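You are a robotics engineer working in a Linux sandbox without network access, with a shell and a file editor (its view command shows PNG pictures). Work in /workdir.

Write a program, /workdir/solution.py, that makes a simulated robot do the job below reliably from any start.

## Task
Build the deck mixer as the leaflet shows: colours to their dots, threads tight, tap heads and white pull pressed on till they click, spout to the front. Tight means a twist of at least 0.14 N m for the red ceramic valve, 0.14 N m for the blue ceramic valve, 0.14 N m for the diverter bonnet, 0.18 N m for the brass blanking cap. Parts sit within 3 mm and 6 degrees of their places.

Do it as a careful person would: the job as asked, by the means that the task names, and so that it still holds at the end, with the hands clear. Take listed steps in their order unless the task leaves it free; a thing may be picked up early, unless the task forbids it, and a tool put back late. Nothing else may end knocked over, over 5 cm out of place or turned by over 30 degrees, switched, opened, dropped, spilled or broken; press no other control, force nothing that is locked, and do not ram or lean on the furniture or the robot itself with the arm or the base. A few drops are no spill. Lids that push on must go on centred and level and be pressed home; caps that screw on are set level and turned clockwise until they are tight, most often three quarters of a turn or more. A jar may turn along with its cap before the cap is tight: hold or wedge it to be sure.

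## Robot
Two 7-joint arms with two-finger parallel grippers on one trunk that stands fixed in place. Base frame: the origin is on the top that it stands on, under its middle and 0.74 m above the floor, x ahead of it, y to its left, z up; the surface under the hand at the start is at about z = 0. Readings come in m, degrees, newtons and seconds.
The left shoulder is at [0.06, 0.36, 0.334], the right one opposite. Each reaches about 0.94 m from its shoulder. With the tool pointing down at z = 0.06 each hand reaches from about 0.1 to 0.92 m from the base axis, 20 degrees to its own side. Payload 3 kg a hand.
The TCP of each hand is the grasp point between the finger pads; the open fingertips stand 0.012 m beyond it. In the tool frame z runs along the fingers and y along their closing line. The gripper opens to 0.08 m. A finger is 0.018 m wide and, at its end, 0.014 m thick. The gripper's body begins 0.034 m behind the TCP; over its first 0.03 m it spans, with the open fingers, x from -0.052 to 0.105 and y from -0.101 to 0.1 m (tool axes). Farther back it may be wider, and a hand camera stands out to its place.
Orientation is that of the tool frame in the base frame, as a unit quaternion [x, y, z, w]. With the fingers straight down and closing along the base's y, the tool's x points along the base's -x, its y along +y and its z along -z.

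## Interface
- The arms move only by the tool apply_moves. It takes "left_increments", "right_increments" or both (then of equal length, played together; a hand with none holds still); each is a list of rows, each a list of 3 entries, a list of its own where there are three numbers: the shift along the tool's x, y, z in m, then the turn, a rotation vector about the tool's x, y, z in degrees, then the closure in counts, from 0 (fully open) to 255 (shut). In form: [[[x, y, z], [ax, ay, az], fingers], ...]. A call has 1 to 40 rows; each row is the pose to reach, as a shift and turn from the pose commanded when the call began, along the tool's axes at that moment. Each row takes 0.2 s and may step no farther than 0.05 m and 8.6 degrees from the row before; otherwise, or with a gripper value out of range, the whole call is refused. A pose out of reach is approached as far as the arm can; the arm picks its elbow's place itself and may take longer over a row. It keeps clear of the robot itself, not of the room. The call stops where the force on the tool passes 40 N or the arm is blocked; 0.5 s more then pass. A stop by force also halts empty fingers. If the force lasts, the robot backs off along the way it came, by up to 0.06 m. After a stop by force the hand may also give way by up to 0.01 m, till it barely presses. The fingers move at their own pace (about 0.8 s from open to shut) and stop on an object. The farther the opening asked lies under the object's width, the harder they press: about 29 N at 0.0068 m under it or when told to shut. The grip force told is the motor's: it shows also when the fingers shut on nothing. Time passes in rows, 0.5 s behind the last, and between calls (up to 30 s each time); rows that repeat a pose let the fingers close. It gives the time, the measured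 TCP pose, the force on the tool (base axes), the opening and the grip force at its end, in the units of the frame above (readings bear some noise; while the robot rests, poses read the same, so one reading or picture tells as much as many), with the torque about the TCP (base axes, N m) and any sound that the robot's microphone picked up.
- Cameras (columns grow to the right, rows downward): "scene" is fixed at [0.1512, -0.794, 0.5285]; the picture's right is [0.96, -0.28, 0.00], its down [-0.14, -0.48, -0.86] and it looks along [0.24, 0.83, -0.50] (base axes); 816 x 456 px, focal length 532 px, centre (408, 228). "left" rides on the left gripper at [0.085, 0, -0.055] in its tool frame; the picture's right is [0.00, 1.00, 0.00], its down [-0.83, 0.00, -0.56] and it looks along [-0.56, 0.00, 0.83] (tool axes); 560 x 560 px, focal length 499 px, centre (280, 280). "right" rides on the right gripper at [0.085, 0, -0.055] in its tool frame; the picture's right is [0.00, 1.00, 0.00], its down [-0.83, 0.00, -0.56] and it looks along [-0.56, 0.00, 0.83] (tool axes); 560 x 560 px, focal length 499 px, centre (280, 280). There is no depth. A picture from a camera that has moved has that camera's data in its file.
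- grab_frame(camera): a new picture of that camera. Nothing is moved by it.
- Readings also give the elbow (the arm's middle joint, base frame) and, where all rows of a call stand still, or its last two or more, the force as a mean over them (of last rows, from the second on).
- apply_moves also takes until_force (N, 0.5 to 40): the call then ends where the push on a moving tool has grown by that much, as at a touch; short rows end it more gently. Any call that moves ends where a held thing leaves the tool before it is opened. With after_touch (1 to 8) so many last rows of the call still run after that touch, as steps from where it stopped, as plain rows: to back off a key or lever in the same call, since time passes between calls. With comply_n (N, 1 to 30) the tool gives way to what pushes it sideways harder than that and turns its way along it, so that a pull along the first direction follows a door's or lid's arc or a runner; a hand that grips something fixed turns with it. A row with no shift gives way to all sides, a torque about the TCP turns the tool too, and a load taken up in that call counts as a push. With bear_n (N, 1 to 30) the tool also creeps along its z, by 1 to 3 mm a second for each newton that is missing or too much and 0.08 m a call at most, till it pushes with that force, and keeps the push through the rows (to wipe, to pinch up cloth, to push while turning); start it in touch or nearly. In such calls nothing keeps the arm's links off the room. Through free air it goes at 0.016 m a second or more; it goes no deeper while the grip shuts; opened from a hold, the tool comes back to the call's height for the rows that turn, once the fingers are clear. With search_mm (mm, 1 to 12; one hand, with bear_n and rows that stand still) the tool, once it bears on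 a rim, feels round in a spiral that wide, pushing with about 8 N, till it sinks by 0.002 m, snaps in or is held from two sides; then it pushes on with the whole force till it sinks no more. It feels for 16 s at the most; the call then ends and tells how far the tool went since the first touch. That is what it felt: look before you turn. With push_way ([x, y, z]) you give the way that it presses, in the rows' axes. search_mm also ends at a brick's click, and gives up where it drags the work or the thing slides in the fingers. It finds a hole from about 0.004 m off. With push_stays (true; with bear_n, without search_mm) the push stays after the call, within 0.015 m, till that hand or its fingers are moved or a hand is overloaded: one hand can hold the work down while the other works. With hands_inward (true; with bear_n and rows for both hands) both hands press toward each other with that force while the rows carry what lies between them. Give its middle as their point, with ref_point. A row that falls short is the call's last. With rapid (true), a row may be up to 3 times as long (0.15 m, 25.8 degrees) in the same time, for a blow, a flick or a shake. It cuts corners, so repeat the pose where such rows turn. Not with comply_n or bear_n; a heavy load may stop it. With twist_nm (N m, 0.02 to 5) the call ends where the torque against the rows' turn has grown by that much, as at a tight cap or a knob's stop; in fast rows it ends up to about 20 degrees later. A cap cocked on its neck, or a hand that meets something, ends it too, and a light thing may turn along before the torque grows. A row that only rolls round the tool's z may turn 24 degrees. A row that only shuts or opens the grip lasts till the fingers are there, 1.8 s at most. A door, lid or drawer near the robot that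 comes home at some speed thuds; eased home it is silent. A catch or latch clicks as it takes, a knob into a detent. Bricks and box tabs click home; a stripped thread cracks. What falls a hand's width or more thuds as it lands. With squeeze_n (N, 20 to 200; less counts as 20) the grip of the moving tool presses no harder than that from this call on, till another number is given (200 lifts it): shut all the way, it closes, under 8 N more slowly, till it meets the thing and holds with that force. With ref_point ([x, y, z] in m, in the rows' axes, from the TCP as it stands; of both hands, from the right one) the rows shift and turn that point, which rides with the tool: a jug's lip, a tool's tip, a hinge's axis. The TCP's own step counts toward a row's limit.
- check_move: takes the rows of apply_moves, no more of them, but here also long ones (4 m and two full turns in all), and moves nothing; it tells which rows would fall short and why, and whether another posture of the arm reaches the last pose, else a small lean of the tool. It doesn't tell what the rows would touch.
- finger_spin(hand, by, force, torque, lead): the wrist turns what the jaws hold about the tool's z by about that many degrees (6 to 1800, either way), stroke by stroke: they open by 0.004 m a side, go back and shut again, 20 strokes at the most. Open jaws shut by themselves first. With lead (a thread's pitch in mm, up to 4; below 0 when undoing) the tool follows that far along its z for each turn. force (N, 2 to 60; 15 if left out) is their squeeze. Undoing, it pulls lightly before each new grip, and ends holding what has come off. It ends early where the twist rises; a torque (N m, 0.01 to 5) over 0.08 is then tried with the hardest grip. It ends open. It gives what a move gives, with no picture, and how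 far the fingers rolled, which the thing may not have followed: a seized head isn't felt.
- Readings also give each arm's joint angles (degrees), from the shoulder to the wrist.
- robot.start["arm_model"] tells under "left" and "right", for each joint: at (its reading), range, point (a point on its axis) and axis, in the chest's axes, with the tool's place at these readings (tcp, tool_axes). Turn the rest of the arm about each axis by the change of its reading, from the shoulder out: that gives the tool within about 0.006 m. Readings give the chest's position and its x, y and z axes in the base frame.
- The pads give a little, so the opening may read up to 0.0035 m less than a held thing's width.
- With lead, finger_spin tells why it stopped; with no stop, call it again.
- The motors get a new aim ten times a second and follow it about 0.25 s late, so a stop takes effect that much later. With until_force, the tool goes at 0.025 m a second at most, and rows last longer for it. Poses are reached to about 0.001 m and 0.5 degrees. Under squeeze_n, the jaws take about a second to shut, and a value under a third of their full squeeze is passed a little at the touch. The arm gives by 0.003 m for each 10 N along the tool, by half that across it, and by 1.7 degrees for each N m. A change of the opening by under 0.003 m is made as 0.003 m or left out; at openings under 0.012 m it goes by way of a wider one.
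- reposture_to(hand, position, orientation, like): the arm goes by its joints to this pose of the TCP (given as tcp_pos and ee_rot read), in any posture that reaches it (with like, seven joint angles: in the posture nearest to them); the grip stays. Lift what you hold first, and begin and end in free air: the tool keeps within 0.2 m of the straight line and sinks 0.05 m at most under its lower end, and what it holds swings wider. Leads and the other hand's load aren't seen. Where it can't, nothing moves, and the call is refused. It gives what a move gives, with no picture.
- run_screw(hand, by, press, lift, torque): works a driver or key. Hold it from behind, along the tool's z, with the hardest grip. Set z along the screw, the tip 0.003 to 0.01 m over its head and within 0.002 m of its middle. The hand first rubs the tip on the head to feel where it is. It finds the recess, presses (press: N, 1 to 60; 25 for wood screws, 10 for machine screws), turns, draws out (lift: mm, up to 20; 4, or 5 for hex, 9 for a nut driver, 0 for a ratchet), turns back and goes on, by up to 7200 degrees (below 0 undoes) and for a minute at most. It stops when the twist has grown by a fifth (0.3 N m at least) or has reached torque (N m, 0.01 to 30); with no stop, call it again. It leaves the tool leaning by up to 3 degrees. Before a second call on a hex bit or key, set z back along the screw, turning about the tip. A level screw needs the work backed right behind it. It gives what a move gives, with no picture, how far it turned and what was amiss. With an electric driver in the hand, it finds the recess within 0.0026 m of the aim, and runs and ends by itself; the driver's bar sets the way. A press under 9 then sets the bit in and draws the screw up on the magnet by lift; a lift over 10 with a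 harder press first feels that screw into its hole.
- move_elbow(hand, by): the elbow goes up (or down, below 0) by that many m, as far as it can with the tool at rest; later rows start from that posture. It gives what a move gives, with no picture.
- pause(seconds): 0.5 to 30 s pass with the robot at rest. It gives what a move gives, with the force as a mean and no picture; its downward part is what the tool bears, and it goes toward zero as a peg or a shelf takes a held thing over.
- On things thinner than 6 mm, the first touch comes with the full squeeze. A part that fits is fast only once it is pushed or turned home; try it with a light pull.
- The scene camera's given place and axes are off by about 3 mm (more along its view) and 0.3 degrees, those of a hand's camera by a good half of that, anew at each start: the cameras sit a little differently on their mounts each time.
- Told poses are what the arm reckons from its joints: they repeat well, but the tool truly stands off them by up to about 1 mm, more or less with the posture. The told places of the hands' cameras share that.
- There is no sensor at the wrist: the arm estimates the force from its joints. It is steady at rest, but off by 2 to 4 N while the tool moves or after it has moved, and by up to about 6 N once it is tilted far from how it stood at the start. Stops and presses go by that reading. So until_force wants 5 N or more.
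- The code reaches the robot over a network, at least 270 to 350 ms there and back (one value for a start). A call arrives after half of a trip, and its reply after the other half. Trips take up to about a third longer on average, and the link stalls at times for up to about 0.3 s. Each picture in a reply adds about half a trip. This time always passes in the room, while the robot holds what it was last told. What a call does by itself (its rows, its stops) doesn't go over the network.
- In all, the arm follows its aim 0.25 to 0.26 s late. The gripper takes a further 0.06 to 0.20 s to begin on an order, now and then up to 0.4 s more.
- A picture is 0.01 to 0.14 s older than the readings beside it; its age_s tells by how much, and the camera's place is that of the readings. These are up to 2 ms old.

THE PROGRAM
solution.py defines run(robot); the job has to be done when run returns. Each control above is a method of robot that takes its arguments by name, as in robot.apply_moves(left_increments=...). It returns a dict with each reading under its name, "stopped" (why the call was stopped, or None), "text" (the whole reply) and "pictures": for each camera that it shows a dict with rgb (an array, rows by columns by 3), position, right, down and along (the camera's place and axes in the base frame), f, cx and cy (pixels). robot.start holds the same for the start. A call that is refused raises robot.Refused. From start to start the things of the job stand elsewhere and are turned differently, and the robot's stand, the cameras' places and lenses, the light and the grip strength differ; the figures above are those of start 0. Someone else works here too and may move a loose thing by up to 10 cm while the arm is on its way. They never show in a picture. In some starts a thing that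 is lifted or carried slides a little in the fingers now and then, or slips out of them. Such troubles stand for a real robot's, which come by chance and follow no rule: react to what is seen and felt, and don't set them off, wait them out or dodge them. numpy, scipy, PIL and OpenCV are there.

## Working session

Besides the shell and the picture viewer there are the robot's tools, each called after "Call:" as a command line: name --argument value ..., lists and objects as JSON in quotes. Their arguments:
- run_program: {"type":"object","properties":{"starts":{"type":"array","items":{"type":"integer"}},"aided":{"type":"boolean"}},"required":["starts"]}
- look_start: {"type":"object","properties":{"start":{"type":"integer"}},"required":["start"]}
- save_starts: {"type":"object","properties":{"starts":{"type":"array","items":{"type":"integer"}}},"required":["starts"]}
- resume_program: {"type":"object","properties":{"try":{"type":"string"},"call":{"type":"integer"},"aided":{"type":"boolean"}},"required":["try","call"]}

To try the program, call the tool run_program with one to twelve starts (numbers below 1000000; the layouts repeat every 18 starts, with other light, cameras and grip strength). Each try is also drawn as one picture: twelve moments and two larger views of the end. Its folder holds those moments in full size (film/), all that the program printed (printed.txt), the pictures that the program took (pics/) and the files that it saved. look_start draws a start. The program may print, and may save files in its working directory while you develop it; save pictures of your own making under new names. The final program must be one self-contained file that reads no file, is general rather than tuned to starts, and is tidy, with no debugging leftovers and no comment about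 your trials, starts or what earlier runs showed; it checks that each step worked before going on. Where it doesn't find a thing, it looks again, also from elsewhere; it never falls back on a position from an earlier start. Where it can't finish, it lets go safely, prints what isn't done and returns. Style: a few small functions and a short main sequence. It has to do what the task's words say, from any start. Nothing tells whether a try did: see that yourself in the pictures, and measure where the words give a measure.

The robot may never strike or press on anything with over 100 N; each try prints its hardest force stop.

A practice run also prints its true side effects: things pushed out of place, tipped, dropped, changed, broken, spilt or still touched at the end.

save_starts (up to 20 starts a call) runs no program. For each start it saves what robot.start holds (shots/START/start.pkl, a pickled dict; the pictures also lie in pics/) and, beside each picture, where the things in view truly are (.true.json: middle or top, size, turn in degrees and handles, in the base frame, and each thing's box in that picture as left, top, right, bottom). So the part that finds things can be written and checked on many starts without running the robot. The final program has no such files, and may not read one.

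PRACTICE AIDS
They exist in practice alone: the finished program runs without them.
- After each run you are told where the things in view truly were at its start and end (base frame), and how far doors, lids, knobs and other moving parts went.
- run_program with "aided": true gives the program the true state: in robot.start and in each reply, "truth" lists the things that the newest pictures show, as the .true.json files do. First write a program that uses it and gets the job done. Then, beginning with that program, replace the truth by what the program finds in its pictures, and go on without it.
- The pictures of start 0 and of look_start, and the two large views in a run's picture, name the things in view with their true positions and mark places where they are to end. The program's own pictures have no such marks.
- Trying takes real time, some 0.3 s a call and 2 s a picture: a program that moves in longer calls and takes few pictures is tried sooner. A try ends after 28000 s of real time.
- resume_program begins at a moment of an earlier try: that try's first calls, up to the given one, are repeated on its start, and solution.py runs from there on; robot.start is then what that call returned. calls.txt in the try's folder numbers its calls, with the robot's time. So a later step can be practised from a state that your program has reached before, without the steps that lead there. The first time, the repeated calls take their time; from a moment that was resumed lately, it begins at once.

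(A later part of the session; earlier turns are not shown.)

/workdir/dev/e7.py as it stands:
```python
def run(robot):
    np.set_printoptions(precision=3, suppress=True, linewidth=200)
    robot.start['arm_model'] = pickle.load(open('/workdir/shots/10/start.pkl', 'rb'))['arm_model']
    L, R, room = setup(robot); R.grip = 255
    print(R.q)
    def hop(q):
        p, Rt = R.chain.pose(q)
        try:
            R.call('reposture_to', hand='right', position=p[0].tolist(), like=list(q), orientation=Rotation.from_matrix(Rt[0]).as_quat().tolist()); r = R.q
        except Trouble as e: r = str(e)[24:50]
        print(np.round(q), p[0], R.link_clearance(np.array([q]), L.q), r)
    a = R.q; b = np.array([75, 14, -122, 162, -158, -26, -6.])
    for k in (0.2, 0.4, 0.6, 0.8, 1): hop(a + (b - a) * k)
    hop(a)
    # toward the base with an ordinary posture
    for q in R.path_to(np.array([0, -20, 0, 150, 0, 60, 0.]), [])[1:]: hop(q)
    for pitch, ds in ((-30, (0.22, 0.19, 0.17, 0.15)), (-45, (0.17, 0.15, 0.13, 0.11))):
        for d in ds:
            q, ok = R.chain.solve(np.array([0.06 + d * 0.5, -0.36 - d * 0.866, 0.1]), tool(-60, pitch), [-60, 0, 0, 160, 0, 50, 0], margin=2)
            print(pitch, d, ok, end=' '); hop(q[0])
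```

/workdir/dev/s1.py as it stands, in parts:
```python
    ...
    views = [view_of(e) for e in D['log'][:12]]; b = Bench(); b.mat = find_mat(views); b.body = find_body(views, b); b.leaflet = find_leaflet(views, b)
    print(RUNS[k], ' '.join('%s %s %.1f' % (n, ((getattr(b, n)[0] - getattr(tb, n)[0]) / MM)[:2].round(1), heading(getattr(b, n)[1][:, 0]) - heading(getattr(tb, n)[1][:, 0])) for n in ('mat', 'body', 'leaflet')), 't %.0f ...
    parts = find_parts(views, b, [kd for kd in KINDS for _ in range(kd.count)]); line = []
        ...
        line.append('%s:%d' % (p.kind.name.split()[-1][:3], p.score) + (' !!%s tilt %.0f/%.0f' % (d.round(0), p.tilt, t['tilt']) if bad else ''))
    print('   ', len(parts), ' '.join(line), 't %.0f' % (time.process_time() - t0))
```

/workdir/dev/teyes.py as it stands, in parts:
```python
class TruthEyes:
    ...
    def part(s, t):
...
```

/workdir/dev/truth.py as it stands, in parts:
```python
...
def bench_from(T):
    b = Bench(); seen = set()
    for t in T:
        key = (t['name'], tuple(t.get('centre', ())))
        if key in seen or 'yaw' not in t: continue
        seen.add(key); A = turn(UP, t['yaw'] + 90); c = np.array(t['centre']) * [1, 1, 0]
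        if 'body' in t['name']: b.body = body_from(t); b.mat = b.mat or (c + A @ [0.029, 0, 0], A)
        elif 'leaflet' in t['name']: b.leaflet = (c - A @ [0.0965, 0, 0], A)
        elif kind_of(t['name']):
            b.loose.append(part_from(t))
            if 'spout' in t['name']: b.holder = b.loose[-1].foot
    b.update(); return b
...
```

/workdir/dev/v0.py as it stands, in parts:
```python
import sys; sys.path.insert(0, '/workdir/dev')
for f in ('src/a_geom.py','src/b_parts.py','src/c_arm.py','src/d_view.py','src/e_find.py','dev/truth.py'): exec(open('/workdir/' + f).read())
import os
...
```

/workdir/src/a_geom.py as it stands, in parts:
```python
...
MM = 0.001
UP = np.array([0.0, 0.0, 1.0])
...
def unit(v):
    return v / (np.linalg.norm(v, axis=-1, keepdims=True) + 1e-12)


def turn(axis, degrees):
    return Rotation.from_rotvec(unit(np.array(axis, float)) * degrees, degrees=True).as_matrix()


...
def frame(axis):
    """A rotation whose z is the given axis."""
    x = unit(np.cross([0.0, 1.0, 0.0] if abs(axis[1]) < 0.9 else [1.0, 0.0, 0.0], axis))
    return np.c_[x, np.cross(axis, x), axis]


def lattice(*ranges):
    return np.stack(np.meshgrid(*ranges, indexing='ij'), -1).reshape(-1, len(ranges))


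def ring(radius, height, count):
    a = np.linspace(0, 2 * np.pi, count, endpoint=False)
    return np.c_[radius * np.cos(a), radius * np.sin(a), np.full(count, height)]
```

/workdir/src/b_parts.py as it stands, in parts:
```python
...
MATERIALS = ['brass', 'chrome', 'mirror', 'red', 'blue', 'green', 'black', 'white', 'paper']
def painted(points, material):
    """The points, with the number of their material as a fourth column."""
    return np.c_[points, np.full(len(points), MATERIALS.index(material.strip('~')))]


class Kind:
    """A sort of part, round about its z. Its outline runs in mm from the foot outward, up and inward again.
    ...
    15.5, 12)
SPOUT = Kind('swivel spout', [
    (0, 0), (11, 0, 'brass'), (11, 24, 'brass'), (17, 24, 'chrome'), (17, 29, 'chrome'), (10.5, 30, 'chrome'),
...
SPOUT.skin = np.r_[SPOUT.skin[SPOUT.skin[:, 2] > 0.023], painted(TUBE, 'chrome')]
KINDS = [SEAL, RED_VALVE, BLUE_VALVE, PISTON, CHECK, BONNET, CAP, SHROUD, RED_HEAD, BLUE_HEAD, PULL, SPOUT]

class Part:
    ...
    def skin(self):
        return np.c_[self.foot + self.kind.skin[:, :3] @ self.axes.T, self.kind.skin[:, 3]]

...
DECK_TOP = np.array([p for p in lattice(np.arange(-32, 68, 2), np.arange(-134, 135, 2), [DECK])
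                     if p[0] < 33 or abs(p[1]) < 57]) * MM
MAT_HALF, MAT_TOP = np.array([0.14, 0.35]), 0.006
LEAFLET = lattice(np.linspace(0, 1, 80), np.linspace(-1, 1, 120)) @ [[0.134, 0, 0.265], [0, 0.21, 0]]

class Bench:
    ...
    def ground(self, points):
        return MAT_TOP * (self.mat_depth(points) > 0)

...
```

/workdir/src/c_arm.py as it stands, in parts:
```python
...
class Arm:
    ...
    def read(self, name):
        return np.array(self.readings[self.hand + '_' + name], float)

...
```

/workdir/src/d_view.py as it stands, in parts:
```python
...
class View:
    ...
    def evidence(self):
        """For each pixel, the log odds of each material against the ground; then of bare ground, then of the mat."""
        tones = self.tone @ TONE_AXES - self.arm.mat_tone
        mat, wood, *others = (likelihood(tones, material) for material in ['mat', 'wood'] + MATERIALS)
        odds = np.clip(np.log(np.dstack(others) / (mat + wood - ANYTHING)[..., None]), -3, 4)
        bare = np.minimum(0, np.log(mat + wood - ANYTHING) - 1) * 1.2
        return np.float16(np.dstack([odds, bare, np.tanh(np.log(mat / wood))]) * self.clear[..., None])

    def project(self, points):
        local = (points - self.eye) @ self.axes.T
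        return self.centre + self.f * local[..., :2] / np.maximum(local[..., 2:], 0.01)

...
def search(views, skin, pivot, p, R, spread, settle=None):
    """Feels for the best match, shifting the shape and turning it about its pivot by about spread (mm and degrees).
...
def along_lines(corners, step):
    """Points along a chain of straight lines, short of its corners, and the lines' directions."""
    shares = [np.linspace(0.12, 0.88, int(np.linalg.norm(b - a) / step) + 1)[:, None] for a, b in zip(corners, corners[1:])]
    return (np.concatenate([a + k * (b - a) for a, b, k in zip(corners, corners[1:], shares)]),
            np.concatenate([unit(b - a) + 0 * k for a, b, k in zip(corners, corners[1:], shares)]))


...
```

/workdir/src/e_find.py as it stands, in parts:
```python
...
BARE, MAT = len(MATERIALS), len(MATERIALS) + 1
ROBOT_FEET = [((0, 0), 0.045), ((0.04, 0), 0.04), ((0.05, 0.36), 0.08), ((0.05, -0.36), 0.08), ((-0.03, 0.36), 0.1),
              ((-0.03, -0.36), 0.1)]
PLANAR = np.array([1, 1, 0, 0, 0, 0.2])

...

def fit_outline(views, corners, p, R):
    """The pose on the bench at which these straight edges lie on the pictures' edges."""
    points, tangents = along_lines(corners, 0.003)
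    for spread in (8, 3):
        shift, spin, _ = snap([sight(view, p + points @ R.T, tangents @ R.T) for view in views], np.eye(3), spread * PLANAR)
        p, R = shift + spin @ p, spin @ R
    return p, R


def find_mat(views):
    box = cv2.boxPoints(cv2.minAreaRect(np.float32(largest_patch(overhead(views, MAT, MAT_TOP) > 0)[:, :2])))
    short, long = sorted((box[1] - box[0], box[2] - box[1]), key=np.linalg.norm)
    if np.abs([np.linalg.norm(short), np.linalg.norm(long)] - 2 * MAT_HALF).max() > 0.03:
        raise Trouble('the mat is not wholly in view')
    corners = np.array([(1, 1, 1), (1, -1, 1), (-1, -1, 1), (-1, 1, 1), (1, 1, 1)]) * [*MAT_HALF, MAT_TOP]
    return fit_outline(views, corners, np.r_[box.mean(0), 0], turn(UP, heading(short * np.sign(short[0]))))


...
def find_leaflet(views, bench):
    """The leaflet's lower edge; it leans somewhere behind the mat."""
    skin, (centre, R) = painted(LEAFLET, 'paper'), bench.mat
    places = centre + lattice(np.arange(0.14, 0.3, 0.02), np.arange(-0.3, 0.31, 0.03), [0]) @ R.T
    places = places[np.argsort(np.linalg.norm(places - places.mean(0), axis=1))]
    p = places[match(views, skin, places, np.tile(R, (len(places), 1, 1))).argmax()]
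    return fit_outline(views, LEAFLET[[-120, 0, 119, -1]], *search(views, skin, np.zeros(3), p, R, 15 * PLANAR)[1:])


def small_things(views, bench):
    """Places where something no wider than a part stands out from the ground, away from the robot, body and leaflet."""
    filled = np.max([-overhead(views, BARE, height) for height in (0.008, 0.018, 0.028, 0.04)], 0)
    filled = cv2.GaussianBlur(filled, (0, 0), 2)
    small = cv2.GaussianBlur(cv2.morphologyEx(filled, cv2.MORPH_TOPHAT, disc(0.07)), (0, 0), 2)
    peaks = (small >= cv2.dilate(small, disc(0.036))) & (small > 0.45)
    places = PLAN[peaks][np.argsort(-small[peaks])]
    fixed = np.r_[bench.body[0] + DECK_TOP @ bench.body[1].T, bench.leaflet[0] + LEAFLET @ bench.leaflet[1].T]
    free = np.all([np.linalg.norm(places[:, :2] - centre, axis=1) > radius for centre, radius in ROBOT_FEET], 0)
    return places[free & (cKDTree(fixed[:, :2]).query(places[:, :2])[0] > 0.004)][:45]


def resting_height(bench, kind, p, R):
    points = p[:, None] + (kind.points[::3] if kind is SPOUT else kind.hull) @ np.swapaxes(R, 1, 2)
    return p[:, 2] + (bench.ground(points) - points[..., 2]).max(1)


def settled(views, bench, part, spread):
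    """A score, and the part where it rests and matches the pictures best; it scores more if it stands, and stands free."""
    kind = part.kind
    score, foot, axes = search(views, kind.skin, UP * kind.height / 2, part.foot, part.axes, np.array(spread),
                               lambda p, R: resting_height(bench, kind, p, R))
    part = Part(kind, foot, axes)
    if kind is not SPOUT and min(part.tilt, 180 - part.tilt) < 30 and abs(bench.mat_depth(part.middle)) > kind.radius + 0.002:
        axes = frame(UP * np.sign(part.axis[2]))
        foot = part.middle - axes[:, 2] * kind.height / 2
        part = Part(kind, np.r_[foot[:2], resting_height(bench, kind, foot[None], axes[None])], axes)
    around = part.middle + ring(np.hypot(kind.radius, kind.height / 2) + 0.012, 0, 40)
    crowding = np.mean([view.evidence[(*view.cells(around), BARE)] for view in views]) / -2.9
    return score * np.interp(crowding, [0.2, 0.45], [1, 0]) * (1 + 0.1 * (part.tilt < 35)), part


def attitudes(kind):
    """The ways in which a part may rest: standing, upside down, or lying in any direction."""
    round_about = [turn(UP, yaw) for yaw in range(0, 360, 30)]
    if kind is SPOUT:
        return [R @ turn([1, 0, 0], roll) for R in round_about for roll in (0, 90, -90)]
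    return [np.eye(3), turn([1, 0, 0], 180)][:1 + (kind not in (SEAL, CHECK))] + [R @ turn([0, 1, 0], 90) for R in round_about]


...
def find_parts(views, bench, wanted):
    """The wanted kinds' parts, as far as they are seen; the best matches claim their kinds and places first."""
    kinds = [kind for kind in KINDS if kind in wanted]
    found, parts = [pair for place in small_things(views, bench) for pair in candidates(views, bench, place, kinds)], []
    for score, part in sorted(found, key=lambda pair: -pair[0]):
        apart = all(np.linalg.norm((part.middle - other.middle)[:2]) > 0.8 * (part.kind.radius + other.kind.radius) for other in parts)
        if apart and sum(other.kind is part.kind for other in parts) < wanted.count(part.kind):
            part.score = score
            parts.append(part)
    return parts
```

View /tmp/a.png

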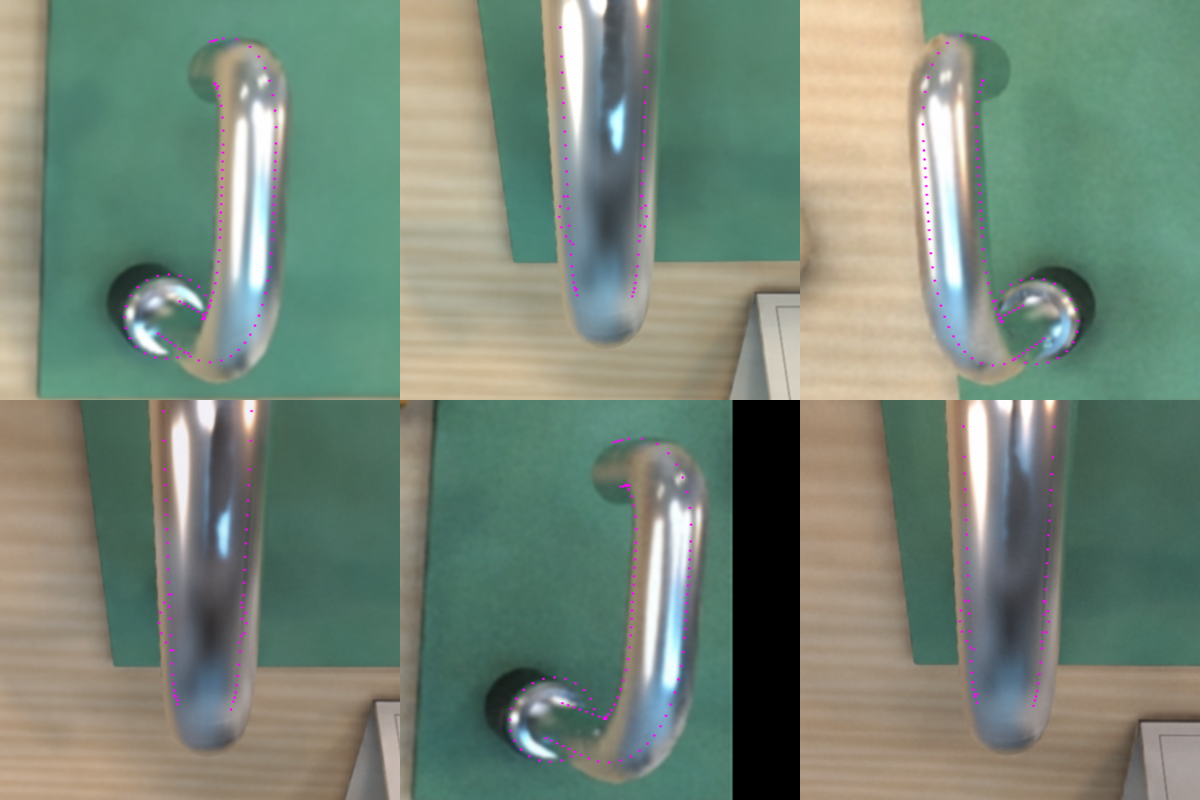

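```bash
cd /workdir; for s in 108 109 110 111 113 115 117 119 121 123; do echo "== $s"; awk '/TAKE swivel/{f=1} f' runs/025_start$s/printed.txt | grep -E "held|short|AFTER" | cut -c1-170; done | head -50; echo; awk '/TAKE white/{f=1} /TAKE swivel/{f=0} f' runs/025_start108/printed.txt | tail -14 | cut -c1-230;  awk '/TAKE swivel/{f=1} f' runs/025_start108/printed.txt | tail -16 | cut -c1-200
```

```text
== 108
   held [0.381, -0.342, 0.127] -89.0 4 off [ 0.0461 -0.0016 -0.0277] tilt 3
   held [0.249, -0.035, 0.165] -92.0 1 off [ 0.0465 -0.0019 -0.0263] tilt 0
   short by -0.0001
   AFTER {'name': 'swivel spout', 'centre': [0.245, -0.035, 0.098], 'size': [0.032, 0.124, 0.129], 'yaw': -91.0, 'tilt': 4, 'foot_top_z': [0.03, 0.167]} [ 0.2935 -0.0357 
== 109
   held [0.397, -0.387, 0.127] -90.0 3 off [ 0.0458  0.0001 -0.0281] tilt 3
   held [0.259, -0.083, 0.167] -90.0 0 off [ 0.0456 -0.0004 -0.0294] tilt 0
   short by -0.0006
   AFTER {'name': 'swivel spout', 'centre': [0.256, -0.081, 0.098], 'size': [0.032, 0.124, 0.129], 'yaw': -90.0, 'tilt': 4, 'foot_top_z': [0.03, 0.167]} [ 0.3045 -0.082  
== 110
   held [0.39, -0.398, 0.128] -89.0 3 off [ 0.0458 -0.0002 -0.0289] tilt 3
   held [0.249, -0.095, 0.167] -89.0 0 off [ 0.0455 -0.0001 -0.0285] tilt 1
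   short by -0.0008
   AFTER {'name': 'swivel spout', 'centre': [0.246, -0.094, 0.098], 'size': [0.032, 0.124, 0.129], 'yaw': -89.0, 'tilt': 4, 'foot_top_z': [0.03, 0.167]} [ 0.2935 -0.0933 
== 111
   held [0.388, -0.5, 0.127] -91.0 3 off [ 0.0461  0.0002 -0.0289] tilt 3
   held [0.251, -0.193, 0.167] -90.0 0 off [ 0.0464  0.002  -0.0293] tilt 0
   short by -0.0006
   AFTER {'name': 'swivel spout', 'centre': [0.249, -0.195, 0.098], 'size': [0.032, 0.124, 0.129], 'yaw': -90.0, 'tilt': 4, 'foot_top_z': [0.03, 0.167]} [ 0.2975 -0.195  
== 113
   held [0.388, -0.3, 0.128] -90.0 4 off [ 0.0458  0.0003 -0.0289] tilt 3
   held [0.25, 0.003, 0.166] -90.0 0 off [ 0.0467 -0.     -0.0277] tilt 0
   short by -0.0006
   AFTER {'name': 'swivel spout', 'centre': [0.247, 0.005, 0.098], 'size': [0.032, 0.124, 0.129], 'yaw': -90.0, 'tilt': 4, 'foot_top_z': [0.03, 0.167]} [0.2955 0.004  0. 
== 115
   held [0.388, -0.352, 0.128] -90.0 3 off [ 0.0451  0.0001 -0.0298] tilt 3
   held [0.25, -0.046, 0.165] -90.0 0 off [ 0.0465  0.     -0.0269] tilt 0
   short by -0.0006
   AFTER {'name': 'swivel spout', 'centre': [0.248, -0.046, 0.098], 'size': [0.032, 0.124, 0.129], 'yaw': -90.0, 'tilt': 4, 'foot_top_z': [0.03, 0.167]} [ 0.2965 -0.046  
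== 117
   held [0.388, -0.5, 0.126] -90.0 4 off [ 0.0455  0.0001 -0.0283] tilt 3
   held [0.252, -0.194, 0.166] -90.0 0 off [ 0.0466  0.0001 -0.0281] tilt 0
   short by -0.0007
   AFTER {'name': 'swivel spout', 'centre': [0.249, -0.194, 0.098], 'size': [0.032, 0.124, 0.129], 'yaw': -90.0, 'tilt': 4, 'foot_top_z': [0.03, 0.167]} [ 0.2975 -0.194  
== 119
   held [0.388, -0.45, 0.129] -90.0 3 off [ 0.0464 -0.0003 -0.0292] tilt 3
   held [0.251, -0.144, 0.166] -90.0 1 off [ 0.0454  0.0001 -0.0285] tilt 0
   short by -0.0004
   AFTER {'name': 'swivel spout', 'centre': [0.25, -0.144, 0.098], 'size': [0.032, 0.124, 0.129], 'yaw': -90.0, 'tilt': 4, 'foot_top_z': [0.03, 0.167]} [ 0.2975 -0.144   
== 121
   held [0.388, -0.5, 0.129] -91.0 3 off [ 0.046   0.0011 -0.0297] tilt 3
   held [0.251, -0.197, 0.166] -89.0 0 off [ 0.0467 -0.0005 -0.0278] tilt 0
   short by -0.0005
   AFTER {'name': 'swivel spout', 'centre': [0.249, -0.196, 0.098], 'size': [0.032, 0.124, 0.129], 'yaw': -90.0, 'tilt': 4, 'foot_top_z': [0.03, 0.167]} [ 0.2975 -0.196  
== 123
   held [0.377, -0.409, 0.128] -90.0 3 off [ 0.0454 -0.0002 -0.0288] tilt 3
   held [0.236, -0.101, 0.167] -90.0 1 off [ 0.047   0.001  -0.0294] tilt 0
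   short by 0.0000
   AFTER {'name': 'swivel spout', 'centre': [0.235, -0.103, 0.098], 'size': [0.032, 0.124, 0.129], 'yaw': -90.0, 'tilt': 4, 'foot_top_z': [0.03, 0.167]} [ 0.2835 -0.103  

      1152 l apply {'until_force': 10} [0.4147 0.2667 0.0214] yaw -15.2 F [ 0.5 -1.9 -0.1] Tz 0.46 w 0.0356 g 0.0  
      1153 l apply {'squeeze_n': 30} [0.4147 0.2667 0.0215] yaw -15.2 F [ 0.5 -2.   0.2] Tz 0.46 w 0.0209 g 28.0  
   held [0.415, 0.267, 0.075] -91.0 0 off [-0.0001 -0.0001  0.0001] tilt 1
   plan c15 left [ 47.   4.   6. 147.  -1.  30.  54.] [0.3358 0.0005 0.0846] yaw -0 lean 0 entry 0.000 0.1s
   held [0.336, 0.001, 0.138] -76.0 0 off [-0.      0.0005 -0.0001] tilt 0
   note pre [('white diverter pull', [0.336, 0.0, 0.092], [0.083, 0.101], -76.0, 0), ('chrome mixer body', [0.311, -0.036, 0.034], [0.006, 0.061], -91.0, 0)]
      1169 l apply {'until_force': 8} [ 0.3358 -0.0011  0.0877] yaw -0.2 F [-1.6 -0.5  2. ] Tz 0.27 w 0.0209 g 28.3 stopped in row 10 (left hand): the force on the tool changed by as much as was asked; the  
   short by 0.0082
      1171 l apply {'bear_n': 8} [ 0.3356 -0.0013  0.0874] yaw -0.2 F [-1.6 -0.5  7.6] Tz 0.15 w 0.0209 g 27.9  
   note press 8 [('white diverter pull', [0.336, -0.001, 0.081], [0.072, 0.09], -76.0, 0), ('chrome mixer body', [0.311, -0.036, 0.034], [0.006, 0.061], -91.0, 0)]
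      1174 l apply {'bear_n': 14} [ 0.3363 -0.0014  0.0863] yaw -0.2 F [-0.3  2.8 13.1] Tz 0.21 w 0.0209 g 27.7  heard: snap
   note press 14 [('white diverter pull', [0.337, -0.001, 0.08], [0.071, 0.089], -76.0, 0), ('chrome mixer body', [0.311, -0.036, 0.034], [0.006, 0.061], -91.0, 0)]
   AFTER {'name': 'white diverter pull', 'centre': [0.337, -0.001, 0.08], 'size': [0.022, 0.022, 0.018], 'yaw': -77.0, 'tilt': 0, 'foot_top_z': [0.071, 0.089]} [ 0.3361 -0.0004  0.    ]
TIME 1470 cpu 45
   held [0.381, -0.342, 0.127] -89.0 4 off [ 0.0461 -0.0016 -0.0277] tilt 3
   plan c14 left [ 60.  -2.  -0. 144.   2.  39.  55.] [ 0.2891 -0.0356  0.1329] yaw -3 lean 1 entry 0.000 0.0s
   held [0.249, -0.035, 0.165] -92.0 1 off [ 0.0465 -0.0019 -0.0263] tilt 0
   note pre [('swivel spout', [0.247, -0.034, 0.13], [0.063, 0.196], -91.0, 1), ('chrome mixer body', [0.311, -0.036, 0.034], [0.006, 0.061], -91.0, 0)]
      1213 l apply {'until_force': 8} [ 0.2901 -0.0348  0.1283] yaw -2.1 F [0.7 0.9 1.8] Tz 0.4 w 0.0209 g 28.3  
   short by -0.0001
      1216 l apply {'bear_n': 8} [ 0.29   -0.035   0.1283] yaw -2.1 F [-0.5  2.   5.8] Tz 0.41 w 0.0209 g 27.8  
   note press 8 [('swivel spout', [0.249, -0.035, 0.101], [0.036, 0.166], -90.0, 1), ('chrome mixer body', [0.311, -0.036, 0.034], [0.006, 0.061], -91.0, 0)]
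      1219 l apply {'bear_n': 14} [ 0.2898 -0.0356  0.1282] yaw -2.1 F [-2.8  3.6 11.3] Tz 0.27 w 0.0209 g 28.2  
   note press 14 [('swivel spout', [0.249, -0.035, 0.101], [0.036, 0.166], -90.0, 0), ('chrome mixer body', [0.311, -0.036, 0.034], [0.006, 0.061], -91.0, 0)]
      1222 l apply {'bear_n': 20} [ 0.2896 -0.0358  0.1281] yaw -2.1 F [-3.8  2.2 16.3] Tz 0.49 w 0.0209 g 27.6  
   note press 20 [('swivel spout', [0.248, -0.035, 0.101], [0.036, 0.165], -90.0, 0), ('chrome mixer body', [0.311, -0.036, 0.033], [0.006, 0.061], -91.0, 0)]
      1224 l apply {'bear_n': 26} [ 0.2902 -0.0361  0.1262] yaw -1.9 F [-4.7  4.5 24.3] Tz 0.25 w 0.0209 g 28.2  
   note press 26 [('swivel spout', [0.249, -0.035, 0.101], [0.036, 0.165], -91.0, 0), ('chrome mixer body', [0.311, -0.036, 0.033], [0.006, 0.061], -91.0, 0)]
   AFTER {'name': 'swivel spout', 'centre': [0.245, -0.035, 0.098], 'size': [0.032, 0.124, 0.129], 'yaw': -91.0, 'tilt': 4, 'foot_top_z': [0.03, 0.167]} [ 0.2935 -0.0357  0.    ]
TIME 1544 cpu 46
```

```bash
cd /workdir; python3 - <<'E'
s=open('src/b_parts.py').read()
a=s.index("SPOUT = Kind("); b=s.index("KINDS = [")
s=s[:a]+'''HOLDER = Kind('spout holder', [(12, 0), (18, 0, 'black'), (18, 24, 'black'), (12, 24, 'black'), (12, 0, 'black')])


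class Spout(Kind):
    """A round foot and collar, and a tube that arches toward the spout's -x."""

    TUBE = 0.0105
    LEAN = turn([0, 1, 0], -3.3)  # at rest it leans toward its outlet

    def __init__(self):
        super().__init__('swivel spout', [(0, 0), (11, 0, 'brass'), (11, 25, 'brass'), (16, 25, 'chrome'), (16, 30, 'mirror'),
                                          (10.5, 35, 'chrome'), (10.5, 72, 'mirror~'), (0, 72, 'mirror~')], 91)
        bend = np.linspace(0, np.pi / 2, 9)
        self.arch = MM * np.array([(0, 0, 72), (0, 0, 80)] + [(30 * np.cos(a) - 30, 0, 88.5 + 30 * np.sin(a)) for a in bend]
                                  + [(x, 0, 118.5) for x in range(-37, -74, -6)]
                                  + [(-77.5 - 20 * np.sin(a), 0, 98.5 + 20 * np.cos(a)) for a in bend[::2]]
                                  + [(-97.5, 0, z) for z in (92, 86, 80)])
        tube = np.concatenate([a + k * (b - a) + ring(self.TUBE, 0, 24) @ frame(unit(b - a)).T
                               for a, b in zip(self.arch, self.arch[1:]) for k in (0, 0.33, 0.67)])
        self.points = np.r_[self.points, tube[::5]]
        self.skin = np.r_[self.skin[self.skin[:, 2] > 0.024][::2], painted(tube, 'chrome')]

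    def hides(self, points, eye):
        aside = np.cross(self.arch - points[:, None], unit(eye - points)[:, None])
        return super().hides(points, eye) | (np.linalg.norm(aside, axis=2) < self.TUBE + 0.002).any(1)


SPOUT = Spout()
'''+s[b:]
s=s.replace("LEAFLET = lattice(np.linspace(0, 1, 80), np.linspace(-1, 1, 120)) @ [[0.134, 0, 0.265], [0, 0.21, 0]]","SHEET = np.array([[0.134, 0, 0.265], [0, 0.21, 0]])  # the leaflet, from the middle of its lower edge: up it, and to its side\nLEAFLET = lattice(np.linspace(0, 1, 80), np.linspace(-1, 1, 120)) @ SHEET")
open('src/b_parts.py','w').write(s)

s=open('src/d_view.py').read()
s=s.replace('''    def project(self, points):''','''    def disregard(self, points):
        """Takes the evidence of pale and dark materials out of the picture of something large that is no part."""
        points = points[(points - self.eye) @ self.axes[2] > 0.03]
        if len(points):
            mask = np.zeros_like(self.clear)
            cv2.fillConvexPoly(mask, cv2.convexHull(np.int32(self.project(points))), 1)
            self.evidence[mask > 0] *= [name in ('brass', 'red', 'blue', 'green') for name in MATERIALS + ['bare', 'mat']]

    def project(self, points):''')
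s=s.replace("- 1) * 1.2","- 1) * 1.7")
open('src/d_view.py','w').write(s)

s=open('src/e_find.py').read()
s=s.replace('''def fit_outline(views, corners, p, R):''','''def fit_outline(views, outlines, p, R):''').replace("    points, tangents = along_lines(corners, 0.003)\n","    points, tangents = map(np.concatenate, zip(*(along_lines(corners, 0.003) for corners in outlines)))\n")
s=s.replace("fit_outline(views, corners, np.r_","fit_outline(views, [corners], np.r_")
s=s.replace("    return fit_outline(views, LEAFLET[[-120, 0, 119, -1]], *search","    edge_and_frame = [np.array([(1, -side), (foot, -side), (foot, side), (1, side)]) @ SHEET for foot, side in ((0, 1), (0.04, 0.95))]\n    return fit_outline(views, edge_and_frame, *search")
a=s.index("ROBOT_FEET ="); b=s.index("PLANAR = np")
s=s[:a]+'''ROBOT_FEET = [np.r_[ring(r, 0, 16), ring(0.06, 0.2, 16)] + (x, y, 0) for x, y, r in ((0.04, 0.36, 0.095), (0.04, -0.36, 0.095))]
ROBOT_FEET += [np.r_[ring(0.038, 0, 16), ring(0.038, 0.06, 16), ring(0.04, 0.1, 16) - (0.1, 0, 0)] + (0.035, 0, 0)]
'''+s[b:]
a=s.index("def small_things"); b=s.index("    filled = np.max")
s=s[:a]+'''def disregard_fixtures(views, bench):
    leaflet = bench.leaflet[0] + np.r_[LEAFLET[::7], LEAFLET[::7] * [1.3, 1, 0]] @ bench.leaflet[1].T
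    deck = np.r_[DECK_TOP[::3], DECK_TOP[::3] * [1, 1, 0.2]]
    body = [bench.body[0] + piece @ bench.body[1].T for piece in (deck[deck[:, 0] < 0.033], deck[deck[:, 0] > 0.03])]
    for view in views:
        for points in [leaflet] + body + ROBOT_FEET:
            view.disregard(points)


def small_things(views, bench):
    """Places on and near the mat where something no wider than a part stands out from the ground."""
'''+s[b:]
a=s.index("    fixed = np.r_["); b=s.index("def resting_height")
s=s[:a]+'''    near_mat = (np.abs((places - bench.mat[0]) @ bench.mat[1])[:, :2] < MAT_HALF + (0.18, 0.22)).all(1)
    return places[near_mat][:45]


'''+s[b:]
s=s.replace("small > 0.45","small > 0.65").replace("/ -2.9","/ -4")
s=s.replace("(kind.points[::3] if kind is SPOUT else kind.hull)","kind.hull")
s=s.replace("        return [R @ turn([1, 0, 0], roll) for R in round_about for roll in (0, 90, -90)]","        return [R @ SPOUT.LEAN for R in round_about]")
s=s.replace('''    kind = part.kind
    score, foot, axes = search(views, kind.skin, UP * kind.height / 2, part.foot, part.axes, np.array(spread),
''','''    kind, spread = part.kind, np.array(spread) * (1, 1, 1, part.kind is not SPOUT, part.kind is not SPOUT, 1)
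    score, foot, axes = search(views, kind.skin, UP * kind.height / 2, part.foot, part.axes, spread,
''')
s=s.replace("    kinds = [kind for kind in KINDS if kind in wanted]\n","    disregard_fixtures(views, bench)\n    kinds = [kind for kind in KINDS if kind in wanted]\n")
open('src/e_find.py','w').write(s)
s=open('dev/truth.py').read()
s=s.replace("[0.0965, 0, 0]","[0.0935, 0, 0]")
open('dev/truth.py','w').write(s)
s=open('dev/s1.py').read()
s=s.replace(", 'seeds', len(small_things(views, b)))",")").replace("'t %.0f' % (time.process_time() - t0))\n    parts","end=' ')\n    parts").replace("print('   ', len(parts),","print('seeds', len(small_things(views, b)), '\\n   ', len(parts),")
open('dev/s1.py','w').write(s)
E
cat > dev/s1.sh <<'E'
cd /workdir; export OMP_NUM_THREADS=1 OPENBLAS_NUM_THREADS=1; (timeout 550 python3 dev/$1 0 1 2 3 4 5 > /tmp/f1.txt 2>&1 & timeout 550 python3 dev/$1 6 7 8 9 10 11 > /tmp/f2.txt 2>&1; wait); cat /tmp/f1.txt /tmp/f2.txt
E
sh dev/s1.sh s1.py
```

```text
025_start108 mat [0.7 0. ] 0.3 body [ 1.9 -0.2] 0.2 leaflet [-4.1 -0.4] 0.1 seeds 45 
    14 sea:1847 sea:1813 val:2236 val:3392 pis:1005 val:1102 bon:3939 !![ 0. -1. -0.] tilt 9/0 cap:4356 shr:7593 shr:7335 hea:5680 hea:6199 pul:2391 spo:7388 t 26
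025_start109 mat [0.6 0.4] 0.5 body [ 1.8 -0.2] 0.5 leaflet [-3.7 -0.4] 0.0 seeds 40 
    14 sea:1858 sea:1760 val:1979 val:3342 pis:1189 val:1212 bon:4196 cap:4751 shr:7374 shr:7249 hea:5284 hea:5953 pul:2319 spo:7358 t 23
025_start110 mat [-0.2 -0.5] -0.1 body [ 1.1 -0. ] -0.2 leaflet [-3.4  0.1] 0.1 seeds 38 
    14 sea:1930 sea:1806 val:3029 val:2787 pis:813 val:1238 bon:2296 !![0. 0. 2.] tilt 0/14 cap:4584 shr:7477 shr:6926 hea:5456 hea:6073 pul:2021 !![ 0. -0.  0.] tilt 180/0 spo:7435 t 22
025_start111 mat [0.3 0.3] 0.2 body [1.5 0.6] 0.2 leaflet [-2.4  0.3] 0.6 seeds 39 
    14 sea:1684 sea:1573 val:3251 val:3090 pis:1209 val:1000 bon:3754 cap:4373 shr:7670 shr:4294 !![-0. -1.  3.] tilt 18/9 hea:5802 hea:4826 pul:2240 spo:3720 t 23
025_start112 mat [-1.2 -0.2] -0.0 body [ 0.  -0.1] 0.1 leaflet [-5.1 -0.4] 0.1 seeds 33 
    14 sea:1848 sea:1821 val:3625 val:3448 pis:887 val:1262 bon:3161 !![-0.  1.  2.] tilt 23/12 cap:4604 shr:7992 shr:6011 hea:4577 hea:5597 pul:2204 spo:7854 !![2. 5. 1.] tilt 3/3 t 21
025_start113 mat [-0.  -0.5] 0.1 body [ 1.4 -0.3] 0.1 leaflet [-3.9 -3.1] 0.5 seeds 39 
    14 sea:1850 sea:1808 val:3463 val:2821 pis:1192 val:1163 bon:4310 cap:4185 shr:7357 shr:7320 hea:5498 hea:6188 pul:2446 spo:2921 t 26
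025_start115 mat [-0.1 -0.1] 0.2 body [ 1.5 -0. ] -0.1 leaflet [-4.1  1.3] 0.1 seeds 45 
    14 sea:1881 sea:1802 val:2856 val:3387 pis:1103 val:1081 bon:4303 cap:4534 shr:7466 shr:5025 hea:5754 hea:6041 pul:2382 spo:7186 t 25
025_start117 mat [-1.5 -0.1] -0.1 body [-0.2  0.1] -0.1 leaflet [-5.1 -1.2] 0.1 seeds 38 
    14 sea:1681 sea:1655 val:3074 val:3239 pis:1197 val:1208 bon:2745 !![ 3. -1. -3.] tilt 1/11 cap:4310 shr:7254 shr:4857 hea:5863 hea:5339 pul:2302 spo:3906 t 21
025_start119 mat [0.9 1.1] -0.0 body [1.9 0.7] -0.1 leaflet [-2.3  1.7] -0.8 seeds 45 
    14 sea:1765 sea:1655 val:3277 val:3936 pis:916 val:968 bon:3544 cap:4230 shr:7441 shr:6223 hea:5446 hea:5843 pul:2240 spo:5114 !![ 6. -0.  1.] tilt 3/3 t 25
025_start121 mat [-1.  -0.1] -0.0 body [ 0.4 -0.1] -0.1 leaflet [-4.  -0.3] -0.0 seeds 43 
    14 sea:1690 sea:1621 val:2474 val:3220 pis:1234 val:1080 bon:3831 cap:4377 shr:7108 shr:6516 hea:6070 hea:5289 pul:2112 !![-0.  0.  0.] tilt 180/0 spo:5540 !![-91.  -2.   1.] tilt 3/3 t 25
025_start123 mat [-2.  -0.3] 0.4 body [-0.1 -1.1] 0.5 leaflet [-4.2 -0.7] 0.0 seeds 33 
    14 sea:1838 sea:1812 val:2030 val:3471 pis:1177 val:1044 bon:1813 !![-1. -2.  7.] tilt 52/16 cap:4478 shr:6680 shr:6188 hea:5614 hea:6103 pul:2036 !![-2. -0.  2.] tilt 91/0 spo:5086 t 23
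025_start125 mat [-0.6 -0.3] 0.1 body [0.8 0.2] 0.0 leaflet [-4.1 -1.4] 0.1 seeds 44 
    14 sea:1830 sea:1319 val:1978 val:2964 pis:1115 !![ 1. -0. -8.] tilt 95/68 val:1268 bon:4250 cap:4160 shr:7501 shr:5867 hea:5190 hea:5587 pul:2049 !![ 1. -1.  2.] tilt 90/0 spo:6851 t 27
```

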